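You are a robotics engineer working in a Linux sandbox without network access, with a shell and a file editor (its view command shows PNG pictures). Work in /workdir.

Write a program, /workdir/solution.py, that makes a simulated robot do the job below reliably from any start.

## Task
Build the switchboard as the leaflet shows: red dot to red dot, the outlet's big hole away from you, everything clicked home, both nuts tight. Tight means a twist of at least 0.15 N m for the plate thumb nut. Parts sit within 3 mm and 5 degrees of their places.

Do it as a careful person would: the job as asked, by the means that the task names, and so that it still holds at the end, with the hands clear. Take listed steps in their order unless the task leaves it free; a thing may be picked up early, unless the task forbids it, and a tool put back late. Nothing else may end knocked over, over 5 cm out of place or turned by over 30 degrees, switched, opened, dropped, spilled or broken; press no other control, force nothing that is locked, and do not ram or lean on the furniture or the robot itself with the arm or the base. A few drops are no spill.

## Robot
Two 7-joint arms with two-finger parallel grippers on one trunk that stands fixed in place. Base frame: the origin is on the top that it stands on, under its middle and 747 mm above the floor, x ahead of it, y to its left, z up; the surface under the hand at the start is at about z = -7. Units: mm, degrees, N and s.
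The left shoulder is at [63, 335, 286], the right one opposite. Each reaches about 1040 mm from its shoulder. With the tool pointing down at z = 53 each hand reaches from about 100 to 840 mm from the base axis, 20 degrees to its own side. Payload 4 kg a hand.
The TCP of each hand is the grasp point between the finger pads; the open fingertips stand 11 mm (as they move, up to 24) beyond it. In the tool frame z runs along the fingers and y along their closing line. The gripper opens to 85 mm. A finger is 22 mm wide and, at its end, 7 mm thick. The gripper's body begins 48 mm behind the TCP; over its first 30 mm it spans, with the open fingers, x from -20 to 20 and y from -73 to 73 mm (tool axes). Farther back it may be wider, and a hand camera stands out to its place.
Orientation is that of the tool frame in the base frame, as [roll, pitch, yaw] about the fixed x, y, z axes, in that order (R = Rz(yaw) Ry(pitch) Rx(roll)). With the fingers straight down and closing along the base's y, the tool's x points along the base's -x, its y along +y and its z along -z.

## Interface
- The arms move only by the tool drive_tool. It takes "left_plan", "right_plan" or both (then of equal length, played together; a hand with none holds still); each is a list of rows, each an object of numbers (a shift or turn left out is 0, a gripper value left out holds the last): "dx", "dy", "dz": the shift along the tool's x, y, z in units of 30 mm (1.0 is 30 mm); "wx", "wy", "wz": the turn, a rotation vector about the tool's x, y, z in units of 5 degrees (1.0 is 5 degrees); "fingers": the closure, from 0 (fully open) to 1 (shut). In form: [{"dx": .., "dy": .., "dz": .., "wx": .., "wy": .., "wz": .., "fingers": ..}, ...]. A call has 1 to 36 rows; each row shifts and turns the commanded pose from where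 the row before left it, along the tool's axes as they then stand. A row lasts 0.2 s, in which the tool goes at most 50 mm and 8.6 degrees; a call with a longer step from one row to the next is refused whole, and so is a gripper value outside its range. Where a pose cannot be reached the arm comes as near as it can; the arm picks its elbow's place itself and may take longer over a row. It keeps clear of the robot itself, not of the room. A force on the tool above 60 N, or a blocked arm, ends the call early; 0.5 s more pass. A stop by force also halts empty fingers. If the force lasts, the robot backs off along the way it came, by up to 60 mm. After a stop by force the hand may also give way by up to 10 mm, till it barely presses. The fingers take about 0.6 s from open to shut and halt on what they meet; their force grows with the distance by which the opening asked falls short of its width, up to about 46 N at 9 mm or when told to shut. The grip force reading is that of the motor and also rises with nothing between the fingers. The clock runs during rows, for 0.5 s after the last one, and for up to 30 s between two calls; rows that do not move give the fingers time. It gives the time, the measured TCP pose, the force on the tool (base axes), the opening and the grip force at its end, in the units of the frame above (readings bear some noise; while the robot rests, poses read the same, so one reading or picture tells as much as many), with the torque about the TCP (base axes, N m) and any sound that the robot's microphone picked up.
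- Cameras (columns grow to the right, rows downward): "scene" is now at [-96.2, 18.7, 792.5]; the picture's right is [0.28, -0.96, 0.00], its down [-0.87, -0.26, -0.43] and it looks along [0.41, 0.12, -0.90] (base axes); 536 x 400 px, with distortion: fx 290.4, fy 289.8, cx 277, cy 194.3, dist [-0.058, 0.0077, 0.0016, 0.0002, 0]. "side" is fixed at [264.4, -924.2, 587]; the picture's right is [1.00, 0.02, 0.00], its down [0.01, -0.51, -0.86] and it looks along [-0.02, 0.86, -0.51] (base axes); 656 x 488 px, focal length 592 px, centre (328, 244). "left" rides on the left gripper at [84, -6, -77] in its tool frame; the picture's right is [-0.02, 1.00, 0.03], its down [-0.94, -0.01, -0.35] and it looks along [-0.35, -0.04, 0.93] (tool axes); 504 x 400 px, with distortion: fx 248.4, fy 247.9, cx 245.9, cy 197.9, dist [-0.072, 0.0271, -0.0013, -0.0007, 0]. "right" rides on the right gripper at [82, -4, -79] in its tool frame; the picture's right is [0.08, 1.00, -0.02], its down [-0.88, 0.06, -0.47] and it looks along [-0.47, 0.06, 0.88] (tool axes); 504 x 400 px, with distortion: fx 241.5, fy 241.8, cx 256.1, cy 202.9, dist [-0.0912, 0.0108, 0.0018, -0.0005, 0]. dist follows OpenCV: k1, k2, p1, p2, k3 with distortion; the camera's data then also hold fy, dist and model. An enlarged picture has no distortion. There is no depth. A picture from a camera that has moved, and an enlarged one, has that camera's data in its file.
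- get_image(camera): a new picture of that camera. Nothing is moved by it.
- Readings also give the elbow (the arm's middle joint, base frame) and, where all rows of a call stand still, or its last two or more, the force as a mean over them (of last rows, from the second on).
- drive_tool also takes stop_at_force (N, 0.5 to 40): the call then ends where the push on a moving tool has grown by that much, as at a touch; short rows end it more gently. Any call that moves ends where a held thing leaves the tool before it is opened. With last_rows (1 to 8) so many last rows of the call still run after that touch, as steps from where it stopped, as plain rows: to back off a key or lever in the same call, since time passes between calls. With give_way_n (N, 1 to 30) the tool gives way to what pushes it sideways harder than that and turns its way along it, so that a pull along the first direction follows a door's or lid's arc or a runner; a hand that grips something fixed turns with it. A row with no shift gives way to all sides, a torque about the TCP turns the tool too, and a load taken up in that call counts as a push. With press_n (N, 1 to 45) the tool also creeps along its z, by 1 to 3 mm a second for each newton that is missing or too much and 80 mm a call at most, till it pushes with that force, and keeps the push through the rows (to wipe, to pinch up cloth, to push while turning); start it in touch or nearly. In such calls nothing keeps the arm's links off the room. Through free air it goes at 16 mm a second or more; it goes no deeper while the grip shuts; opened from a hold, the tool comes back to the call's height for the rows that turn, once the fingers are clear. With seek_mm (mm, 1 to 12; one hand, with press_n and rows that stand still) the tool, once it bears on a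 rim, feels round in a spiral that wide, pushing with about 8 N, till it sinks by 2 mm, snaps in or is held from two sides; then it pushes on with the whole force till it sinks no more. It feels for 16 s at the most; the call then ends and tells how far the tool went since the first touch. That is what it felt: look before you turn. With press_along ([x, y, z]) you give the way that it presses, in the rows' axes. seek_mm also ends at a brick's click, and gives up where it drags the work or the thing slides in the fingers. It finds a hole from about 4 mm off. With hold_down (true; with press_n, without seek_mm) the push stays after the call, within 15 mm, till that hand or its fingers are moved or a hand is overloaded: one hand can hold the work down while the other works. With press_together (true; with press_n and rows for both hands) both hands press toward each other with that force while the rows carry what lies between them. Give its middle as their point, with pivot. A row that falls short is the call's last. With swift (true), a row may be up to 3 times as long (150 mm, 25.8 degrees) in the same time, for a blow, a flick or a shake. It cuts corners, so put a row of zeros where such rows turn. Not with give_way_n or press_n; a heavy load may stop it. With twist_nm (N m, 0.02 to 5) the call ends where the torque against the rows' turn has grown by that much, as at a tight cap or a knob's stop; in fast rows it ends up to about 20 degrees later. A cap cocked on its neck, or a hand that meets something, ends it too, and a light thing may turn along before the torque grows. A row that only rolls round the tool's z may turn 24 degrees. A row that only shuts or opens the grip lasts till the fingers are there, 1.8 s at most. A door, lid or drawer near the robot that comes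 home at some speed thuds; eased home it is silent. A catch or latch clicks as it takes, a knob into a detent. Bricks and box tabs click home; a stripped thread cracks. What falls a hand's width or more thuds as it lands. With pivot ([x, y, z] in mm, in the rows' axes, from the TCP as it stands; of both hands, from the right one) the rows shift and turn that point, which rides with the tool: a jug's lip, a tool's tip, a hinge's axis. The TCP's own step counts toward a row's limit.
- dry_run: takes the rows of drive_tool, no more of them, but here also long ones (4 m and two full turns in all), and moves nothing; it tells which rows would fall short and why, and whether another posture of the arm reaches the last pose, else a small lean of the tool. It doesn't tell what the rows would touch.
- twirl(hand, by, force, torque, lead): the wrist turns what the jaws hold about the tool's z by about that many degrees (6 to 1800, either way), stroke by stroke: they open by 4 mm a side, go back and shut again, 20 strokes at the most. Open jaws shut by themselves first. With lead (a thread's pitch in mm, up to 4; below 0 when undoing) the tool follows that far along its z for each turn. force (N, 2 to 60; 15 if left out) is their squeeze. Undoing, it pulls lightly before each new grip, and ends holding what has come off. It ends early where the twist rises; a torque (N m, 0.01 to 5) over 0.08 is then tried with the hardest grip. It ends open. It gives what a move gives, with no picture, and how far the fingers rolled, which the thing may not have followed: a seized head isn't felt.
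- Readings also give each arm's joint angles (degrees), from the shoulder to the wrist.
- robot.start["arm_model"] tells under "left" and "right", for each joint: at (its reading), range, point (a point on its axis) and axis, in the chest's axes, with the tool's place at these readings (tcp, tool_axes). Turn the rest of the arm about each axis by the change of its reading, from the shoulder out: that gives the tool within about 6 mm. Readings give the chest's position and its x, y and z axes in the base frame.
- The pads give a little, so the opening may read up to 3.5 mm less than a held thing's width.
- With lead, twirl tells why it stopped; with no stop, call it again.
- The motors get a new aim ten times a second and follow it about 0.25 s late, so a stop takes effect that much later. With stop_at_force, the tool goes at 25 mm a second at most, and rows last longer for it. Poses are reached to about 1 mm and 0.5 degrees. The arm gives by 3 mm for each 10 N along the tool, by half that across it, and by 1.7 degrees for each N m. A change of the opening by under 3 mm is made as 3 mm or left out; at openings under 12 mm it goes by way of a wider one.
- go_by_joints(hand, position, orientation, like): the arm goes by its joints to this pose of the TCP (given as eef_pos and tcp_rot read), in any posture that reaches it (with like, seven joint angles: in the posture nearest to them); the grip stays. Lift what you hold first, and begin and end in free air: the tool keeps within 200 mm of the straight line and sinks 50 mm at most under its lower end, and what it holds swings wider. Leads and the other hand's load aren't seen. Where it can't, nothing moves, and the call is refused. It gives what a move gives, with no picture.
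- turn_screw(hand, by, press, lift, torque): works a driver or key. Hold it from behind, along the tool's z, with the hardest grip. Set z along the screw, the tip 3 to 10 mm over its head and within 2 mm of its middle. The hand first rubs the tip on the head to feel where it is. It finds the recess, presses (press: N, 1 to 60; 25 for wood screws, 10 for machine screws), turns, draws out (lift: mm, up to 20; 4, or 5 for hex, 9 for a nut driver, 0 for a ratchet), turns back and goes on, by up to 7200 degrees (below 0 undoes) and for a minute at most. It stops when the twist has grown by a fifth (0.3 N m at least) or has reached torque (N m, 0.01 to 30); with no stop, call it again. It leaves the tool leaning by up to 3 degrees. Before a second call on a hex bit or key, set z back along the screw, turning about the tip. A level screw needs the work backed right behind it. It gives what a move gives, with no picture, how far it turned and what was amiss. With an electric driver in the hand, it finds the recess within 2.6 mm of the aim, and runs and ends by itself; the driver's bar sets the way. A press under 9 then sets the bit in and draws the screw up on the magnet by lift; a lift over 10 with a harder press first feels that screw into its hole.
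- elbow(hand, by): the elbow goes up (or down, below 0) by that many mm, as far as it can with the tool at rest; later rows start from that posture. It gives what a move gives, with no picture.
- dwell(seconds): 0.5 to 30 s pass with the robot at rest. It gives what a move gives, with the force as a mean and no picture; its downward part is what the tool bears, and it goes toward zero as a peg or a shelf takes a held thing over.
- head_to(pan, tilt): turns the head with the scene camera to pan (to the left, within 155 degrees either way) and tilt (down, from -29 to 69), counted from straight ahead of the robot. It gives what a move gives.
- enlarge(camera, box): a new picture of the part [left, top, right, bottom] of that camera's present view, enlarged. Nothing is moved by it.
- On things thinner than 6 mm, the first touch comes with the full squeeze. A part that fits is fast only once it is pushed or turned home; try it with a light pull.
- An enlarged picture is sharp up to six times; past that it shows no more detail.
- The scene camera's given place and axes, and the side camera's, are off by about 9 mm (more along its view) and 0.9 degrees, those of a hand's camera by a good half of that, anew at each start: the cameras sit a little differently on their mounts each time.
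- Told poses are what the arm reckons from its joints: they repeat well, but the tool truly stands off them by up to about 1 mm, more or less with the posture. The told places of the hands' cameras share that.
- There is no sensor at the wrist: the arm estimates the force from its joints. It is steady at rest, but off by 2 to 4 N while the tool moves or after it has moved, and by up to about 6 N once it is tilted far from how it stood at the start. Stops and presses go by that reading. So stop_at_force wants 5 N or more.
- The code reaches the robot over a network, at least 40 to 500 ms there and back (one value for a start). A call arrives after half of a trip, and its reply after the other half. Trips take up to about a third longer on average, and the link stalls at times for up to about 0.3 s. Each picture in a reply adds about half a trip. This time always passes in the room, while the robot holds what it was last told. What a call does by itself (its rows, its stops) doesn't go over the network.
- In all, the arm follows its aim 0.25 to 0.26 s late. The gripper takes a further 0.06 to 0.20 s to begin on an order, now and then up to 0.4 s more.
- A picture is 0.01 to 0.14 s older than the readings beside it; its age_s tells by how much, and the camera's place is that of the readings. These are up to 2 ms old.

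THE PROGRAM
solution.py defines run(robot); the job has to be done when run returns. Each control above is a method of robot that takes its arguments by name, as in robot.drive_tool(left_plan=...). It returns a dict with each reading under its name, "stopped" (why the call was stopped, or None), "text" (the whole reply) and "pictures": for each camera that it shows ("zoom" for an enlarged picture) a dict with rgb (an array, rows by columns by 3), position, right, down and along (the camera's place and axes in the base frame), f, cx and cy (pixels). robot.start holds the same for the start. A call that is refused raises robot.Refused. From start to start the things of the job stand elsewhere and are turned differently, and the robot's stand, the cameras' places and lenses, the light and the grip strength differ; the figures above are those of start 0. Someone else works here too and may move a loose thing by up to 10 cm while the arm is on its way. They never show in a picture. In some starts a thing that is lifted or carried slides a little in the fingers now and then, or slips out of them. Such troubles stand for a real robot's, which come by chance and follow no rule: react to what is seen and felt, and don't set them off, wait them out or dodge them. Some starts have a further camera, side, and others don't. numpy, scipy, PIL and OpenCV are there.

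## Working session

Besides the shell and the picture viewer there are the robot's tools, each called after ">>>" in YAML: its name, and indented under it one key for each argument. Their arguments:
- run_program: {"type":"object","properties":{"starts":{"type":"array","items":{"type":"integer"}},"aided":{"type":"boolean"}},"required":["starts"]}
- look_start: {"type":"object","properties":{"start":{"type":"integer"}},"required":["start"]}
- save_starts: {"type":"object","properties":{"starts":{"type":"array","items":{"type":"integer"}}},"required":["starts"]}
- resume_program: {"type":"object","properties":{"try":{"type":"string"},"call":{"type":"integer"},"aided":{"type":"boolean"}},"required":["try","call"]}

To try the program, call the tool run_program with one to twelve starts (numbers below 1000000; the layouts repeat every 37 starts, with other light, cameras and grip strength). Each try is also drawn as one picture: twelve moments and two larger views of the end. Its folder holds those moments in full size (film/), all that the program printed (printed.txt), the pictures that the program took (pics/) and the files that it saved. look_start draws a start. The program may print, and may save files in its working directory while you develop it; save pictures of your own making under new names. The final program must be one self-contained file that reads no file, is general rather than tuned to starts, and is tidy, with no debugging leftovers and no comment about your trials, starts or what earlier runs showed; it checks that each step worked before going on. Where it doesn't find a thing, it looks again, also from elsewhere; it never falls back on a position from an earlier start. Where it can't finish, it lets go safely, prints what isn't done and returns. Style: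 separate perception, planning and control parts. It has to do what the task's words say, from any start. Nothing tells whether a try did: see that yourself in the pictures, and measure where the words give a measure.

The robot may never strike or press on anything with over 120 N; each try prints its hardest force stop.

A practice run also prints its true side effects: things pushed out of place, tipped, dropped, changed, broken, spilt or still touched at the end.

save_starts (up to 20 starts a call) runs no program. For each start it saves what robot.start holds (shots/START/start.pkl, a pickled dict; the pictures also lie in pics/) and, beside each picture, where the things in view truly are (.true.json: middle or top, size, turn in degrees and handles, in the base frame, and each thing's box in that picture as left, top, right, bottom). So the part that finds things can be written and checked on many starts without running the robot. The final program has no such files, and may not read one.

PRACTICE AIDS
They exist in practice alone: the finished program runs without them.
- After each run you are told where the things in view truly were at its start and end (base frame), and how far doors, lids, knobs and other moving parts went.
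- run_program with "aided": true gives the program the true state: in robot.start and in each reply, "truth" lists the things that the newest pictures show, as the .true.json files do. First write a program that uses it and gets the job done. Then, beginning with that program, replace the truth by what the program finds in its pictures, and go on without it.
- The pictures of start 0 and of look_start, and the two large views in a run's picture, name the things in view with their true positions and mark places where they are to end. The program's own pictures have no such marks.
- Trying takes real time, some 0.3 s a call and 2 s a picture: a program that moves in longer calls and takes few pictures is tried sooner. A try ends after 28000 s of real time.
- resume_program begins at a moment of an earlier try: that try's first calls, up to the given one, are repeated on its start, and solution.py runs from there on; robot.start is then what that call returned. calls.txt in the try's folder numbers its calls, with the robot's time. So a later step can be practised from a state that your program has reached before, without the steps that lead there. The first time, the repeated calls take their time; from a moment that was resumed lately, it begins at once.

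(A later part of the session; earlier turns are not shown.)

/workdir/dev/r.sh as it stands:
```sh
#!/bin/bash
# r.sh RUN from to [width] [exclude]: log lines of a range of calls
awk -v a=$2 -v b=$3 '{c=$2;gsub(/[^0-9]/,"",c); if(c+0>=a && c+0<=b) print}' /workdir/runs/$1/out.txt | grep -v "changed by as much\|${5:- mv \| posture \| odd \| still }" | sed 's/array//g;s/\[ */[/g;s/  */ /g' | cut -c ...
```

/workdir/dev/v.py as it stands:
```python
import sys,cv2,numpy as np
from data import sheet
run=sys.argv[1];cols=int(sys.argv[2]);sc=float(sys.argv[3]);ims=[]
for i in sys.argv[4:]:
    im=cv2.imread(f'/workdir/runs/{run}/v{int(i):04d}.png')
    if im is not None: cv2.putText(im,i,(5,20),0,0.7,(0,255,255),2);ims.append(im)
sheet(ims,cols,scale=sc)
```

```bash
cd /workdir && cat src/a_head.py src/r_handle.py src/s_job.py
```

```text
"""Builds the modular switchboard with two arms.

Layout of this file: geometry helpers, the shapes of the parts, perception,
planning, control, and last the job itself. Units are mm, degrees and N.
"""
import collections
import contextlib
import functools
import itertools

import cv2
import numpy as np
from scipy import ndimage
from scipy.optimize import least_squares
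from scipy.spatial import ConvexHull
from scipy.spatial.transform import Rotation

HANDS = ("left", "right")
UP = np.array([0.0, 0.0, 1.0])


class Trouble(Exception):
    """A step didn't work."""


class NoView(Trouble):
    """No camera can be brought to see a place."""


# Pictures that make no sense can also upset the numerics.
SETBACKS = (Trouble, ValueError, cv2.error)


# =============================================================================
# Geometry helpers. A pose is a 4 x 4 matrix.
# =============================================================================

def shift(x=0.0, y=0.0, z=0.0):
    pose = np.eye(4)
    pose[:3, 3] = x, y, z
    return pose


def turn(x=0.0, y=0.0, z=0.0):
    """Pose of a rotation vector."""
    pose = np.eye(4)
    pose[:3, :3] = cv2.Rodrigues(np.radians([x, y, z], dtype=float))[0]
    return pose


def poses_of(rotations, points=0.0):
    """A stack of poses."""
    poses = np.tile(np.eye(4), (len(rotations), 1, 1))
    poses[:, :3, :3], poses[:, :3, 3] = rotations.as_matrix(), points
    return poses


def turns(vectors, points=0.0):
    return poses_of(Rotation.from_rotvec(vectors, degrees=True), points)


def turn_of(pose):
    """Rotation vector of a pose."""
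    return Rotation.from_matrix(pose[..., :3, :3]).as_rotvec(degrees=True)


def inverse(pose):
    return np.linalg.inv(pose)


def apply(pose, points):
    """Points moved by a pose, or by each of a stack of poses."""
    if pose.ndim == 2:
        return np.asarray(points, float) @ pose[:3, :3].T + pose[:3, 3]
    return points @ pose[:, :3, :3].transpose(0, 2, 1) + pose[:, None, :3, 3]


def norm(vectors):
    return np.linalg.norm(vectors, axis=-1)


def unit(vectors):
    return vectors / np.maximum(norm(vectors), 1e-9)[..., None]


def wrap(angle, period=360.0):
    return (angle + period / 2) % period - period / 2


def heading(vector):
    return np.degrees(np.arctan2(vector[1], vector[0]))


def angle_between(a, b):
    return np.degrees(np.arccos(np.clip(np.sum(unit(a) * unit(b), axis=-1), -1, 1)))


def gap(a, b):
    """Distance and angle between two poses."""
    return norm(a[:3, 3] - b[:3, 3]), norm(turn_of(inverse(a) @ b))


def blend(a, b, share):
    """The pose that share of the way from a to b."""
    pose = a @ turn(*(turn_of(inverse(a) @ b) * share))
    pose[:3, 3] = a[:3, 3] + (b[:3, 3] - a[:3, 3]) * share
    return pose


def subdivide(poses, step, angle):
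    """A path through the poses in steps no longer than given."""
    path = [poses[0]]
    for before, after in zip(poses, poses[1:]):
        count = int(max(np.divide(gap(before, after), (step, angle)))) + 1
        path += [blend(before, after, k / count) for k in range(1, count + 1)]
    return path


def pointing_down(point, azimuth, lean=0.0):
    """Tool pose with the camera's side toward azimuth; a lean above 0 raises that side."""
    return shift(*point) @ turn(z=azimuth) @ turn(x=180) @ turn(y=lean)


class Fitter:
    """Takes parts up, lays them down and fits them."""

    HOVER = 55.0
    # Shifts along and across the row, and turns, that are tried when a part doesn't enter its seat.
    NUDGES = [(0, 0, 0), (0, 0, 0), (1, 0, 0), (-1, 0, 0), (0, 0, 0.3), (0, 0, -0.3), (0, 0.8, 0), (0, -0.8, 0)]

    def __init__(self, crew, lookout):
        self.crew, self.lookout, self.scene = crew, lookout, crew.scene
        self.snaps_before_step = crew.link.snaps

    def advance(self, part, step, whim):
        """Makes the next move of a part toward its seat, and tells whether that was meant to fit it."""
        seat = self.scene.seat(step)
        planner = Planner(self.crew, part, seat)
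        for move in planner.moves(whim):
            arm, grasp = self.crew.engage(move.arm), move.grasp
            log('move', step.name, arm.name, round(move.cost, 1), 'final' if move.final else move.place[:3, 3], 'lean', round(angle_between(grasp.pose[:3, 2], -UP)), 'w', round(grasp.width), round(grasp.opening), 'togo', turns_to_go(move.place))
            if arm.travel(grasp.above(self.HOVER), Room(self.scene), then=[grasp.pose]):
                break
        else:
            if not (part.kind.long or self.has_entered(part, step)):
                self.drag_out(part, planner.drags(whim))
            self.scene.lose(part)
            raise Trouble(f"no hand can take the {step.name} as it lies")
        arm.set_fingers(grasp.opening)
        self.confirm(arm, part, grasp)
        self.grip(arm, part, grasp)
        if not (move.final or self.lift(arm)):
            raise Trouble(f"the {step.name} is stuck")
        if move.relay:
            self.hand_over(arm, move.place, move.relay)
            move = move.relay
        if move.final:
            self.fit(move.arm, step, inverse(seat) @ move.place)
        else:
            self.lay_down(arm, move.place)
        return move.final

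    def drag_out(self, part, drags):
        """Draws a part away from what stands beside it. It then has to be found anew."""
        for arm, start, end in drags:
            self.crew.engage(arm).set_fingers(0)
            if arm.travel(shift(z=self.HOVER) @ start, Room(self.scene), then=[start, end]):
                self.scene.lose(part)
                arm.trim(shift(z=20) @ start)
                if arm.feel(shift(z=-12) @ start, 2.5) and arm.aim[2, 3] < start[2, 3] + 4:
                    arm.press(8, shift(z=arm.aim[2, 3] - start[2, 3]) @ end)
                log('dragged', start[:3, 3], end[:3, 3], arm.pose[:3, 3], round(angle_between(start[:3, 2], -UP)))
                arm.rise(self.HOVER)
                return

    def confirm(self, arm, part, grasp):
        """Checks from just above it that a part is still there, and moves the grasp along with it."""
        views = self.scene.dress([arm.photograph(part.middle, 400 if part.kind.long else 95)], part)
        slack = (4, 3, 0, 2, 0.3, 1) if part.kind.long else (4, 4, 0, 4, 4, 8)
        sighting = follow(views, part, slack, turn(z=heading(part.pose[:3, 0])))
        change = sighting.pose @ inverse(part.pose)
        log('confirm', apply(change, part.middle) - part.middle, turn_of(change), f'm {sighting.match:.2f} s {sighting.support:.2f}', check(sighting))
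        if not sighting.likely:
            self.scene.lose(part)
            raise Trouble(f"the {part.kind.name} isn't where it was")
        part.pose = sighting.pose
        truer = part.kind.in_row and truer_look_alike(*views, part, self.scene.small_kinds)
        if truer:
            part.kind, part.pose = truer
            raise Trouble(f"the {grasp.kind.name} was misjudged")
        if np.any(np.greater(gap(grasp.pose, change @ grasp.pose), (6, 12))):
            raise Trouble(f"the {part.kind.name} has shifted")
        grasp.pose = change @ grasp.pose

    def grip(self, arm, part, grasp):
        arm.trim(grasp.above(28))
        if arm.feel(grasp.pose, 4, 8) and gap(arm.pose, grasp.pose)[0] > 3:
            self.scene.lose(part)
            raise Trouble(f"the fingers met something beside the {part.kind.name}")
        arm.set_fingers(0)
        log('grip', round(arm.width - grasp.width, 1), (inverse(arm.pose) @ grasp.pose)[:3, 3], arm.read('ft_force'), arm.read('finger_force'))
        if not grasp.agrees_with(arm.width):
            self.scene.lose(part)
            arm.set_fingers(grasp.opening)
            raise Trouble(f"the fingers didn't get the {part.kind.name}")
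        missed = inverse(arm.pose) @ grasp.pose
        grasp.within = shift(missed[0, 3], 0, missed[2, 3]) @ turn(y=turn_of(missed)[1]) @ grasp.within
        self.scene.parts.remove(part)
        arm.load = grasp

    @staticmethod
    def lift(arm):
        """Lifts the held part clear, unless it is stuck, and tells whether it came."""
        if arm.feel(shift(z=10) @ arm.aim, 3, 12):
            return False
        arm.rise(15)
        return True

    def carry(self, arm, place, height):
        """Brings the held part so high above a place."""
        goal = place @ inverse(arm.load.within)
        if not arm.travel(shift(z=height) @ goal, Room(self.scene), then=[goal]):
            raise Trouble(f"the {arm.name} hand finds no way with the {arm.load.kind.name}")

    def hand_over(self, giver, meeting, relay):
        """Passes the held grid in free air to the other hand, which first sees at which end its dot is.

        The hand that ends up empty goes aside.
        """
        taker, grasp, back = relay.arm, relay.grasp, shift(z=-170)
        self.carry(giver, meeting, 0)
        goal = giver.held.pose @ inverse(grasp.within)
        taker.set_fingers(85)
        try:
            if not taker.travel(goal @ back, Room(self.scene), then=[goal]):
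                raise Trouble(f"the {taker.name} hand finds no way to the other")
            grasp.within = inverse(goal) @ red_dot_first([taker.photograph()], giver.held)
            log('dot', turn_of(inverse(giver.held.pose) @ goal @ grasp.within))
            giver.load.within = inverse(giver.pose) @ goal @ grasp.within
            if not grasp.suits_seat:
                raise Trouble(f"the {grasp.kind.name} was misjudged")
            taker.move(goal @ shift(z=-25), step=20)
            taker.feel(goal, 3, 8)
            taker.set_fingers(0)
            log('taken', round(taker.width - grasp.width, 1), (inverse(taker.pose) @ goal)[:3, 3], taker.read('ft_force'), giver.read('ft_force'))
            if not grasp.agrees_with(taker.width):
                raise Trouble(f"the {taker.name} hand didn't get the {grasp.kind.name}")
            giver.load, taker.load, self.crew.working = None, grasp, taker
        finally:
            empty = giver if taker.load else taker
            empty.set_fingers(85)
            empty.move(empty.aim @ back, step=20)
            self.crew.park(empty)

    def check_load(self, arm):
        """Sees how the held part sits in the fingers by now."""
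        held = arm.held
        views = self.scene.dress([arm.photograph(held.middle, 400 if held.kind.long else 80)])
        slack = (2, 1, 3, 1, 3, 0.5) if held.kind.long else (2, 1, 2, 1, 6, 1)
        sighting = follow_down(views, held, 4 if held.kind.long else 11, slack, turn(z=heading(arm.pose[:3, 1]) - 90))
        log('load', (inverse(arm.pose) @ sighting.pose)[:3, 3] - arm.load.within[:3, 3], turn_of(inverse(arm.pose) @ sighting.pose @ inverse(arm.load.within)), f'm {sighting.match:.2f} s {sighting.support:.2f}', check(sighting))
        if sighting.likely:
            arm.load.within = inverse(arm.pose) @ sighting.pose

    def lay_down(self, arm, place):
        self.carry(arm, place, 20)
        goal = place @ inverse(arm.load.within)
        arm.trim(shift(z=10) @ goal, 1.0)
        arm.feel(shift(z=-3) @ goal, 1.0)
        log('laid', arm.pose[:3, 3] - goal[:3, 3], arm.read('ft_force'))
        self.release(arm, Part(arm.load.kind, place))

    def release(self, arm, part):
        opening, arm.load = arm.load.opening, None
        self.scene.parts.append(part)
        arm.set_fingers(opening)
        arm.rise(self.HOVER)
        return part

    def fit(self, arm, step, spin):
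        """Puts the held part into its seat, turned by spin, and makes it fast there."""
        snaps = arm.link.snaps
        if (step.name == "nut" or not self.has_entered(arm.held, step)) and self.lift(arm):
            self.insert(arm, step, spin)
        elif misfit(arm.held, self.scene.seat(step))[0] > 5:
            raise Trouble(f"the {step.name} is stuck")
        if step.clicks:
            self.click_home(arm, step, snaps)
        elif step.name == "nut":
            self.tighten(arm, step)
        else:
            self.settle(arm, step)

    def height(self, part, step):
        """How far a part is above its seat."""
        return part.pose[2, 3] - self.scene.seat(step)[2, 3]

    def has_entered(self, part, step):
        """Whether a part stands the right way round in its seat, if not all the way down."""
        aside, above = misfit(part, self.scene.seat(step))
        return aside < 4 and above < part.kind.entered

    def insert(self, arm, step, spin):
        """Lowers the held part into its seat, feeling round for it where it bears on the rim."""
        kind = arm.load.kind
        self.carry(arm, self.scene.seat(step) @ spin, kind.entry + 24)
        for x, y, yaw in self.NUDGES:
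            self.check_load(arm)
            view = arm.photograph(self.scene.seat(step)[:3, 3], 400 if kind.long else 170)
            view.cover(arm.held.pose, kind.solids)
            self.scene.align([view], step.base)
            goal = self.scene.seat(step) @ shift(x, y) @ turn(z=yaw) @ spin @ inverse(arm.load.within)
            if arm.feel(shift(z=kind.entry + 4) @ goal, 4, 10):
                raise Trouble(f"something is in the way of the {step.name}")
            arm.trim(shift(z=kind.entry + 3) @ goal, 0.25 if kind.long else 0.5)
            log('trimmed', arm.pose[:3, 3] - goal[:3, 3], turn_of(arm.pose @ inverse(goal)))
            arm.feel(shift(z=-1) @ goal)
            log('felt', (inverse(self.scene.seat(step)) @ arm.held.pose)[:3, 3], arm.read('ft_force'), arm.read('moment'))
            for options in [{}] + [{"seek_mm": 3}] * (kind.name != "nut"):
                if self.height(arm.held, step) > kind.entered:
                    arm.press(12, **options)
                    log('sought', options, (inverse(self.scene.seat(step)) @ arm.held.pose)[:3, 3])
            if self.height(arm.held, step) <= kind.entered:
                return
            if arm.feel(shift(z=kind.entry + 16) @ goal, 3, 12):
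                break
        raise Trouble(f"the {step.name} doesn't go into its place")

    def click_home(self, arm, step, snaps):
        """Presses a part till it snaps, first in the grip, then with shut fingers."""
        for force in (22, 34, 45):
            if arm.link.snaps == snaps:
                arm.press(force)
                log('pressed', force, (inverse(self.scene.seat(step)) @ arm.held.pose)[:3, 3])
        part = arm.held
        if arm.link.snaps > snaps and self.height(part, step) < 4:
            self.accept(part, step)
        self.release(arm, part)
        if not part.fitted:
            self.push(arm, Part(part.kind, self.scene.seat(step)))
            self.verify(part, step, 2.5 if arm.link.snaps > self.snaps_before_step else 0.8)

    def push(self, arm, part):
        """Presses on the top of a part with shut fingers."""
        top = [*part.pose[:2, 3], part.corners[:, 2].max() + tip_reach(0)]
        goal = pointing_down(top, heading(arm.aim[:3, 0]))
        arm.set_fingers(0)
        if arm.travel(shift(z=20) @ goal, Room(self.scene), then=[goal]):
            arm.trim(shift(z=8) @ goal)
            if arm.feel(shift(z=-8) @ goal):
                arm.press(45)
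            log('pushed', arm.pose[:3, 3] - goal[:3, 3])
            arm.rise(self.HOVER)
        arm.set_fingers(85)

    def settle(self, arm, step):
        """Beds the grid or the plate."""
        arm.press(15)
        log('pressed', (inverse(self.scene.seat(step)) @ arm.held.pose)[:3, 3])
        self.verify(self.release(arm, arm.held), step, 2.8)

    def tighten(self, arm, step):
        """Screws the held nut down, with the hand as upright as it can be, till it takes the torque without turning."""
        part, width, arm.load = arm.held, arm.load.width, None
        self.scene.parts.append(part)
        arm.set_fingers(width + 10)
        upright = pointing_down([*self.scene.seat(step)[:2, 3], arm.aim[2, 3]], heading(arm.aim[:3, 0]))
        reached = np.isfinite(arm.model.postures(upright[None])[1][0]) and arm.can_follow([upright])
        hold, tight = upright if reached else arm.aim, False
        for _ in range(7):
            arm.trim(hold @ turn(z=heading((inverse(hold) @ arm.aim)[:3, 0])))
            rolled, stopped = arm.screw(900, 0.25)
            log('twirl', reached, rolled, stopped, arm.pose[:3, 3] - hold[:3, 3], turn_of(arm.pose @ inverse(hold)), arm.width)
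            sunk = shift(z=-np.clip(self.height(part, step), 0, LEAD * rolled / 360))
            part.pose, hold = sunk @ part.pose, sunk @ hold
            resists = "torque asked for" in str(stopped)
            tight = resists and rolled < 30
            if tight or (stopped and not resists):
                break
            if resists:
                arm.screw(30, 0.34)
        arm.rise(self.HOVER)
        arm.set_fingers(width + 20)
        if not tight:
            self.scene.lose(part)
            raise Trouble("the nut doesn't get tight")
        self.verify(part, step, 2.8)

    def verify(self, part, step, tolerance):
        """Counts a part as fitted if it is seen in its seat, at most so much too high."""
        sighting = self.lookout.measure(part, step.base)
        part.pose = sighting.pose
        aside, above = misfit(part, self.scene.seat(step))
        log('verify', step.name, tolerance, round(aside, 1), round(above, 1), f'm {sighting.match:.2f} s {sighting.support:.2f}', check(sighting))
        if not sighting.likely or aside > 4:
            self.scene.lose(part)
            raise Trouble(f"the {step.name} isn't in its place")
        if above > tolerance:
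            raise Trouble(f"the {step.name} isn't home")
        self.accept(part, step)

    def accept(self, part, step):
        part.pose, part.fitted = self.scene.seat(step), True
        self.snaps_before_step = self.crew.link.snaps

    def recover(self, step):
        """Lays down what the working hand still holds, and brings the hand up into free air."""
        arm = self.crew.working or self.crew.arms[0]
        if arm.load and arm.load.agrees_with(arm.width):
            with contextlib.suppress(Trouble):
                self.put_aside(arm, step)
        if arm.load:
            self.let_go(arm)
        arm.aim = arm.pose
        lack = max(30 - Room(self.scene).spare(arm.aim, arm.width), self.scene.level + 100 - arm.aim[2, 3])
        arm.rise(np.clip(lack, 0, 100))

    def put_aside(self, arm, step):
        """Lays the held part on a free spot, or leaves it where it is if it sits in its seat or is stuck."""
        low = Room(self.scene).spare(arm.pose, arm.width, arm.load) < 3
        if self.has_entered(arm.held, step) or (low and not self.lift(arm)):
            self.release(arm, arm.held)
            return
        for place in Planner(self.crew, arm.held, self.scene.seat(step)).places_aside(arm):
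            goal = place @ inverse(arm.load.within)
            if arm.travel(shift(z=20) @ goal, Room(self.scene), then=[goal]):
                self.lay_down(arm, place)
                return

    def let_go(self, arm):
        """Gives up a load that is gone, or lowers it till it rests and opens the fingers."""
        part, arm.load = arm.held, None
        self.scene.lose(part)
        if arm.width > 5:
            arm.feel(shift(z=-max(Room(self.scene).spare(arm.aim, arm.width), 0.5)) @ arm.aim, 3, 7)
            arm.set_fingers(arm.width + 12)


# =============================================================================
# The job
# =============================================================================

def do_step(fitter, step):
    """Fits a step's part, trying anew after each trouble, and tells whether that worked."""
    seat, troubles = fitter.scene.seat(step), 0
    for _ in range(24):
        try:
            parts = sorted(fitter.lookout.find(step.name),
                           key=lambda part: (turns_to_go(part.pose), gap(part.pose, seat)[0]))
            if fitter.advance(parts[troubles // 4 % len(parts)], step, troubles):
                return True
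        except SETBACKS as trouble:
            print(f"Trying again: {trouble}.")
            troubles += 1
            with contextlib.suppress(*SETBACKS):
                fitter.recover(step)
    return False


def run(robot):
    link, to_do = Link(robot), list(STEPS)
    try:
        overview = look_over(link)
        crew = Crew(link, overview.wall)
        lookout = Lookout(crew, overview)
        crew.unfold()
        lookout.survey()
        fitter = Fitter(crew, lookout)
        while to_do and do_step(fitter, to_do[0]):
            del to_do[0]
        crew.engage(None)
    except SETBACKS as trouble:
        print(f"Stopped: {trouble}.")
    print("Not done: " + ", ".join(step.name for step in to_do) if to_do else "The switchboard is built.")
```

```bash
cd /workdir && cat src/n_plan.py
```

```text
# The leans about the fingers' closing line at which a part may be taken, with their costs.
LEANS = {0: 0, 11: 2, -11: 2, 21: 4, -21: 4, 30: 7, -28: 5, -33: 7, 45: 9, 57: 9, 62: 7, 66: 9}
PAD = 11.0


class Grasp:
    """A way to hold a part: `pose` is the tool's, `within` the part's pose in the tool frame.

    `leeway` is how much higher the part could still be held.
    """

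    def __init__(self, kind, pose, within, width, leeway, cost):
        self.kind, self.pose, self.within, self.width, self.leeway, self.cost = kind, pose, within, width, leeway, cost
        self.opening = min(width + 20, 85)

    def above(self, height):
        """The tool's pose that far up the way by which it comes in."""
        closing = self.pose[:3, 1]
        return shift(*height * unit(UP - closing * closing[2])) @ self.pose

    def agrees_with(self, width):
        return -4.5 < width - self.width < 3

    def raise_by(self, height):
        raised = shift(z=height) @ self.pose
        self.pose, self.within = raised, inverse(raised) @ self.pose @ self.within

    @property
    def suits_seat(self):
        """Whether the part can be fitted as it is held."""
        tool = inverse(self.within)
        tips = apply(tool, [(x, 0, tip_reach(self.width)) for x in (-PAD, PAD)])
        most_lean = 8 if self.kind.name == "nut" else 33
        along, across, _ = tips.mean(axis=0)
        centred = abs(across) < 8 if self.kind.long else -3.2 < along < 3.2 + 2.5 * self.kind.in_row
        return (centred and abs(tool[1, 1]) > 0.97 and angle_between(tool[:3, 2], -UP) < most_lean
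                and min(self.kind.lowest - 1.3, 0.8) < tips[:, 2].min() < self.kind.grip_middle[2] + 2.5)


def same_poses(part):
    """The poses that all describe a part as it lies."""
    up = part.pose[2, :3]
    angles = part.kind.turns or (range(0, 360, 20) if abs(up[2]) > 0.9 else [heading(up)])
    return [part.pose @ turn(z=angle) for angle in angles]


def holds(kind, off_centre):
    """What the fingers can close on: along which axis of the part, the block's middle and size, and the cost."""
    if kind.long and off_centre:
        return [(1, *rail, 0) for rail in kind.rails]
    across, along = ((axis, kind.grip_middle, kind.grip_size, cost) for axis, cost in ((1, 0), (0, 1)))
    whole = (2, kind.middle, kind.size, 15)
    return [across] if kind.long else [across, along, whole] if kind.turns else [across, whole]


def grasps(part, off_centre):
    """All ways to take a part, each as deep as its support, its seat and a quarter turn allow."""
    kind = part.kind
    offsets = (0, 25, -25, 50, -50, 80, -80) if kind.long else (0, 4, -4, 8, -8, 12, -12, 17, -17)[:1 + 8 * off_centre]
    leans = {**LEANS, 4: 6, -4: 6, 7: 12, -7: 12} if kind.name == "nut" else LEANS
    for pose, (axis, middle, size, hold_cost), side, lean, offset in itertools.product(
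            same_poses(part), holds(kind, off_centre), (1, -1), leans, offsets):
        closing = side * np.eye(3)[axis]
        slant = abs(closing @ pose[2, :3])
        if slant > 0.7 or (abs(lean) > 25 and (kind.long or off_centre)):
            continue
        up = unit(pose[2, :3] - closing * (closing @ pose[2, :3]))
        aside = np.cross(up, closing)
        if abs(offset) > (size @ np.abs(aside) / 2 + 1.5 if kind.turns else 8):
            continue
        tool = np.eye(4)
        tool[:3, :3] = np.column_stack([aside, closing, -up]) @ turn(y=lean)[:3, :3]
        tip = middle + 6 * tool[:3, 2] + offset * aside
        normals = [up, -np.sign(lean) * aside] if abs(lean) > 25 else [up]
        limits = [(normal, np.min(kind.corners @ normal) + 2) for normal in normals]
        if up[2] > 0.8 and abs(lean) <= 30:
            limits = [(UP, kind.lowest)]
            tip[0] += 2.5 * kind.in_row  # keeps the pads off the module that was fitted before
        for normal, level in limits:
            tip += normal * max(level - normal @ tip + PAD * abs(normal @ tool[:3, 0]), 0)
        tool[:3, 3] = tip - tip_reach(size[axis]) * tool[:3, 2]
        depth = (middle - tip) @ up + size[np.abs(up).argmax()] / 2
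        leeway = 3 if kind.long else max(5, off_centre * (depth - 7))
        cost = leans[lean] + hold_cost + abs(offset) / (12 if kind.long else 1.5) + 15 * slant
        yield Grasp(kind, pose @ tool, inverse(tool), size[axis], leeway, cost)


def clear_grasps(room, part, off_centre=False):
    """The grasps for which the hand has room, if need be less open or a little higher."""
    clear = []
    for width, group in itertools.groupby(sorted(grasps(part, off_centre), key=lambda g: g.width), lambda g: g.width):
        group = list(group)
        poses = np.array([grasp.pose for grasp in group])
        openings = np.minimum(width + np.array([20, 13, 7]), 85)
        shut = np.minimum(room.finger_room(poses, width) - 1.0, room.hand_room(poses, width))
        lacks = -np.array([np.minimum(room.finger_room(poses, opening) - 1.0, room.hand_room(poses, opening))
                           for opening in openings]).clip(max=np.minimum(shut, 0))
        costs = np.where(lacks < [grasp.leeway for grasp in group], 2 * lacks + [[0], [1.5], [5]], np.inf)
        for grasp, lack, cost in zip(group, lacks.T, costs.T):
            if cost.min() < np.inf:
                grasp.opening, grasp.cost = openings[cost.argmin()], grasp.cost + cost.min()
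                grasp.raise_by(lack[cost.argmin()])
                clear.append(grasp)
    return clear


def reach_costs(arm, poses, above=50.0):
    """Postures for tool poses, and what it costs to be there and somewhat higher."""
    postures, strain = arm.model.postures(poses)
    return postures, 0.12 * np.maximum(strain, arm.model.postures(shift(z=above) @ poses)[1])


def turns_to_go(poses):
    """Quarter turns that a part needs to stand upright."""
    return np.rint(angle_between(poses[..., :3, 2], UP) / 90)


# A final move fits the part. With a relay, which is the other hand's move, the place is where the hands meet.
Move = collections.namedtuple("Move", "cost arm grasp place final relay", defaults=[None])
MEETING_POINT = (420, 0, 370)


class Planner:
    """Finds the next move of a part toward its seat: straight there, or by way of a free spot on the table."""

    def __init__(self, crew, part, seat):
        self.crew, self.part, self.seat, self.kind = crew, part, seat, part.kind
        self.room = Room(crew.scene, part)

    def moves(self, whim):
        """Moves that bring the part on: the best, then ones with other grasps. With more whim they vary more."""
        for off_centre in (False, True):
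            yield from self._moves_with(clear_grasps(self.room, self.part, off_centre), whim)

    def _moves_with(self, choice, whim):
        for grasp, extra in zip(choice, np.random.default_rng(whim).uniform(0, 3, len(choice))):
            grasp.cost += extra * max(whim - 1, 0)
        for attempt in range(12):
            fitting = (self._fitting_moves(choice) or self._relay_moves(choice)) if attempt < 5 else []
            move = next(iter(fitting or filter(self._leads_on, self._table_moves(choice))), None)
            if not move:
                break
            yield move
            for grasp in choice:
                turned_by = angle_between(grasp.pose[:3, :3].T, move.grasp.pose[:3, :3].T)
                grasp.cost += 3 * (turned_by[2] < 8) + 10 * (turned_by.max() < 3)

    def drags(self, whim):
        """Ways to draw the part into the open with shut fingertips on its top: the arm, its first and last pose."""
        middle, heights = self.part.middle, self.part.corners[:, 2]
        space = Plan.depth_in(self.room.heights < heights.min() + 4)
        ways = turns(np.outer(np.arange(0, 360, 15), UP))[:, :3, 0] * 32
        way = max(ways, key=lambda way: np.sqrt(Plan.at(space, middle + np.outer((0.25, 0.5, 1), way))).sum())
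        angles = np.array(list(itertools.product(range(0, 360, 30), (0, 15, -15, 30, -30, 45, -45))))
        touch = middle + unit(way) * self.kind.size.min() * (0.1, 0.4)[whim % 2]
        starts = np.array([pointing_down([*touch[:2], heights.max()], azimuth, lean)
                           @ shift(PAD * np.sign(lean), 0, -tip_reach(0)) for azimuth, lean in angles])
        costs = 0.1 * np.abs(angles[:, 1]) + np.random.default_rng(whim).uniform(0, whim, len(starts))
        for poses in (starts, shift(*way / 2) @ starts, shift(*way) @ starts):
            costs[(self.room.finger_room(poses, 0) < 1) | (self.room.hand_room(poses, 0) < 0)] = np.inf
        for arm in self.crew.by_ease(middle):
            total = costs + reach_costs(arm, starts)[1] + reach_costs(arm, shift(*way) @ starts)[1]
            for i in np.argsort(total)[:min(np.isfinite(total).sum(), 5)]:
                yield arm, starts[i], shift(*way) @ starts[i]

    def places_aside(self, arm):
        """Poses at which the arm can lay down the part that it holds, if need be on an edge."""
        arm.load.pose = arm.pose
        for lying in [*sorted(ways_to_lie(arm.load), key=turns_to_go), lying_like(self.part.pose, self.kind)]:
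            yield from (place for _, place in self.spots(arm, arm.load, arm.joints, lying))

    def _picks(self, choice):
        """For each arm the grasps that it reaches, with postures and costs."""
        for arm in self.crew.arms if choice else ():
            postures, costs = reach_costs(arm, np.array([grasp.pose for grasp in choice]))
            costs += [grasp.cost for grasp in choice] + 0.3 * arm.model.effort(arm.joints, postures)
            order = np.argsort(costs)[:np.isfinite(costs).sum()]
            if len(order):
                yield arm, [choice[i] for i in order], postures[order], costs[order] + (arm is not self.crew.working)

    def _fitting_moves(self, choice):
        moves = []
        for arm, held, postures, costs in self._picks([grasp for grasp in choice if grasp.suits_seat]):
            for angle in (0,) if self.kind.turns else (45,) if self.kind.name == "nut" else (-30, 0, 30):
                place = self.seat @ turn(z=angle)
                goals = place @ inverse(np.array([grasp.within for grasp in held]))
                ends, more = reach_costs(arm, goals)
                more += 0.5 * arm.model.effort(postures, ends)
                if self.kind.name == "nut":
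                    more += 0.1 * np.maximum(-40 - ends[:, 6], 0)  # leaves the wrist room to screw
                fits = np.isfinite(more) & (self.room.hand_room(goals, held[0].width + 10) > 0)
                moves += [Move(costs[i] + more[i], arm, held[i], place, True) for i in np.flatnonzero(fits)]
        return sorted(moves, key=lambda move: move.cost)

    def _relay_moves(self, choice):
        """Moves for the grid if it lies face down: one hand holds it out, the other takes it over and fits it."""
        if self.kind.name != "grid" or turns_to_go(self.part.pose) < 2:
            return []
        seated = [grasp for grasp in clear_grasps(self.room, Part(self.kind, self.seat)) if grasp.suits_seat]
        moves = []
        for gives, takes, roll in itertools.product(self._picks(choice), self._picks(seated), (0, 180)):
            meeting = shift(*MEETING_POINT) @ turn(x=90 * gives[0].side) @ turn(z=roll)
            for give, take in itertools.product(self._moves_to(meeting, *gives), self._moves_to(meeting, *takes)):
                apart = inverse(give.grasp.within)[0, 3] - inverse(take.grasp.within)[0, 3]
                if give.arm is not take.arm and abs(apart) > 48:
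                    moves.append(give._replace(cost=give.cost + take.cost,
                                               relay=take._replace(place=self.seat, final=True)))
        return sorted(moves, key=lambda move: move.cost)

    @staticmethod
    def _moves_to(place, arm, held, postures, costs):
        ends, more = reach_costs(arm, place @ inverse(np.array([grasp.within for grasp in held])))
        costs = costs + more + 0.5 * arm.model.effort(postures, ends)
        return [Move(cost, arm, grasp, place, False) for cost, grasp in zip(costs, held) if cost < np.inf]

    def _table_moves(self, choice):
        moves = []
        for arm, held, postures, costs in self._picks(choice):
            options = [(cost + 25 * turns_to_go(lying), grasp, posture, lying)
                       for grasp, posture, cost in zip(held, postures, costs) for lying in ways_to_lie(grasp)]
            options.sort(key=lambda option: option[0])
            for _, group in itertools.groupby(options, lambda option: turns_to_go(option[3])):
                for cost, grasp, posture, lying in itertools.islice(group, 4):
                    moves += [Move(cost + more, arm, grasp, place, False)
                              for more, place in self.spots(arm, grasp, posture, lying)]
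        return sorted(moves, key=lambda move: move.cost)[:80]

    def _leads_on(self, move):
        """Whether the part can be fitted, or turned further, from where a move leaves it."""
        choice = clear_grasps(self.room, Part(self.kind, move.place))
        if turns_to_go(move.place) == 0:
            return bool(self._fitting_moves(choice))
        return any(turns_to_go(lying) < turns_to_go(move.place) and cost < 14
                   for _, held, _, costs in self._picks(choice)
                   for grasp, cost in zip(held, costs) for lying in ways_to_lie(grasp))

    def _free_points(self):
        """Free points of the table, with a cost for being cramped or unhandy for an arm that reaches the seat."""
        scene = self.crew.scene
        space = Plan.depth_in((self.room.heights < scene.level + 1) & scene.free)[::12, ::12]
        points, space = Plan.points(scene.level)[::12, ::12][space > 34], space[space > 34]
        unhandy = []
        for arm in self.crew.arms:
            distance, to_seat = (norm((place - arm.model.shoulder)[..., :2]) for place in (points, self.seat[:3, 3]))
            unhandy.append(0.06 * np.maximum(np.abs(distance - 450) - 130, 0) + 0.1 * max(abs(to_seat - 465) - 215, 0))
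        cramped = 0.1 * np.maximum(75 - space, 0) + 0.04 * np.maximum(150 - points[:, 0], 0)
        return points, np.min(unhandy, axis=0) + cramped

    def spots(self, arm, grasp, posture, lying):
        """A few good poses, well apart and with their costs, at which a held part can be laid down so."""
        points, costs = self._free_points
        yaws = np.outer(np.arange(0, 360, 20), UP)
        places = turns(np.tile(yaws, (len(points), 1)), np.repeat(points, len(yaws), axis=0)) @ lying
        goals = places @ inverse(grasp.within)
        ends, more = reach_costs(arm, goals, 30.0)
        costs = np.repeat(costs, len(yaws)) + more + arm.model.effort(posture, ends)
        costs += norm(goals[:, :3, 3] - grasp.pose[:3, 3]) / 150
        spots = []
        order = np.argsort(costs)[:np.isfinite(costs).sum()]
        for chunk in np.array_split(order, len(order) // 150 + 1) if len(order) else ():
            fits = ((self.room.hand_room(goals[chunk], grasp.opening) > 0)
                    & (self.room.finger_room(goals[chunk], grasp.opening, 6) > -0.5)
                    & (self.room.headroom(apply(places[chunk], self.kind.skin), 12).min(axis=-1) > -1.5))
            for i in chunk[fits]:
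                if all(max(np.divide(gap(places[i], place), (120, 70))) > 1 for _, place in spots):
                    spots.append((costs[i], places[i]))
                if len(spots) == 4:
                    return spots
        return spots


def ways_to_lie(grasp):
    """Poses over the origin in which a held part can be laid on a level top without the hand touching it."""
    poses = []
    for face in (np.eye(4), turn(y=90), turn(y=-90), turn(x=90), turn(x=-90), turn(x=180)):
        tool = face @ inverse(grasp.within)
        if abs(tool[2, 1]) < 0.3 and -36 < np.degrees(np.arctan2(tool[2, 0], -tool[2, 2])) < 68:
            poses.append(lying_like(face, grasp.kind))
    return poses


def misfit(part, seat):
    """How far a part's farthest corner is beside its seated place, and how far above it."""
    twist = heading((inverse(seat) @ part.pose)[:3, 0])
    nearest = min(part.kind.turns or [twist], key=lambda angle: abs(wrap(angle - twist)))
    off = part.corners - apply(seat @ turn(z=nearest), part.kind.corners)
    return norm(off[:, :2]).max(), off[:, 2].max()
```

```bash
cd /workdir && dev/r.sh 052_start21 1125 1200 200 | head -70; ls runs/052_start21/v11*.png | tr '\n' ' '
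```

```text
[2260 c1129] load [-0.1 0.1 -0.1] [0. -0.1 0. ] m 0.11 s 0.97 T [-0.4 -0.2 -0.4] tilt 0
[2260 c1130] align grid [-0.7 -0.5 -0. ] -0.01 0.93 166
[2265 c1133] trimmed [0.1 -0.1 18.6] [-0.2 0.2 0.1]
[2269 c1134] felt [0.2 0.1 1.8] [0.9 0.4 0.9] [0. -0.1 0.3]
[2273 c1136] pressed 22 [0.5 0.4 1.7]
[2275 c1137] .. heard: snap
[2277 c1138] pressed 34 [0.7 0.1 0.4]
[2277 c1138] ACCEPT regulator
[2280 c1140] ADVANCE plate [422.6 -279.8 3.5] rss 282 cpu 268
[2280 c1140] move plate left 5.3 final lean 11 w 58 78 togo 0.0
[2285 c1144] confirm [-0.5 -0.2 -0. ] [-0. 0. 0.] m 0.52 s 0.98 T [-0.9 0. -0.5] tilt 0
[2291 c1147] grip 0.2 [0.4 0.1 -0.1] [0.5 -0.7 0.8] 41.6
[2299 c1151] .. stopped in row 22 (left hand): the held thing left the tool; the commanded pose is now the measured one
[2299 c1151] PRINT Trying again: the plate slipped in the left hand.
[2334 c1174] note plate [369.5 -31.9 27.2] 56 m 0.48 s 0.96 T [-0.5 0.1 0.2] tilt 56
[2334 c1174] ADVANCE plate [369.5 -31.9 27.2] rss 282 cpu 273
[2334 c1174] PRINT Trying again: no hand can take the plate as it lies.
[2373 c1197] note plate [369.4 -32.2 26.5] 56 m 0.43 s 0.92 T [-0.6 -0.2 -0.5] tilt 56
[2373 c1197] ADVANCE plate [369.4 -32.2 26.5] rss 282 cpu 277
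[2373 c1197] PRINT Trying again: no hand can take the plate as it lies.
runs/052_start21/v1102.png runs/052_start21/v1120.png runs/052_start21/v1129.png runs/052_start21/v1130.png runs/052_start21/v1144.png runs/052_start21/v1156.png runs/052_start21/v1159.png runs/052_start21/v1162.png runs/052_start21/v1165.png runs/052_start21/v1168.png runs/052_start21/v1171.png runs/052_start21/v1174.png runs/052_start21/v1178.png runs/052_start21/v1181.png runs/052_start21/v1184.png runs/052_start21/v1187.png runs/052_start21/v1190.png runs/052_start21/v1194.png runs/052_start21/v1197.png 
```

```bash
cd /workdir && export OMP_NUM_THREADS=1 && python dev/v.py 052_start21 3 1.0 1156 1159 1165 1168 1171 1174
```

```text
(no output)
```

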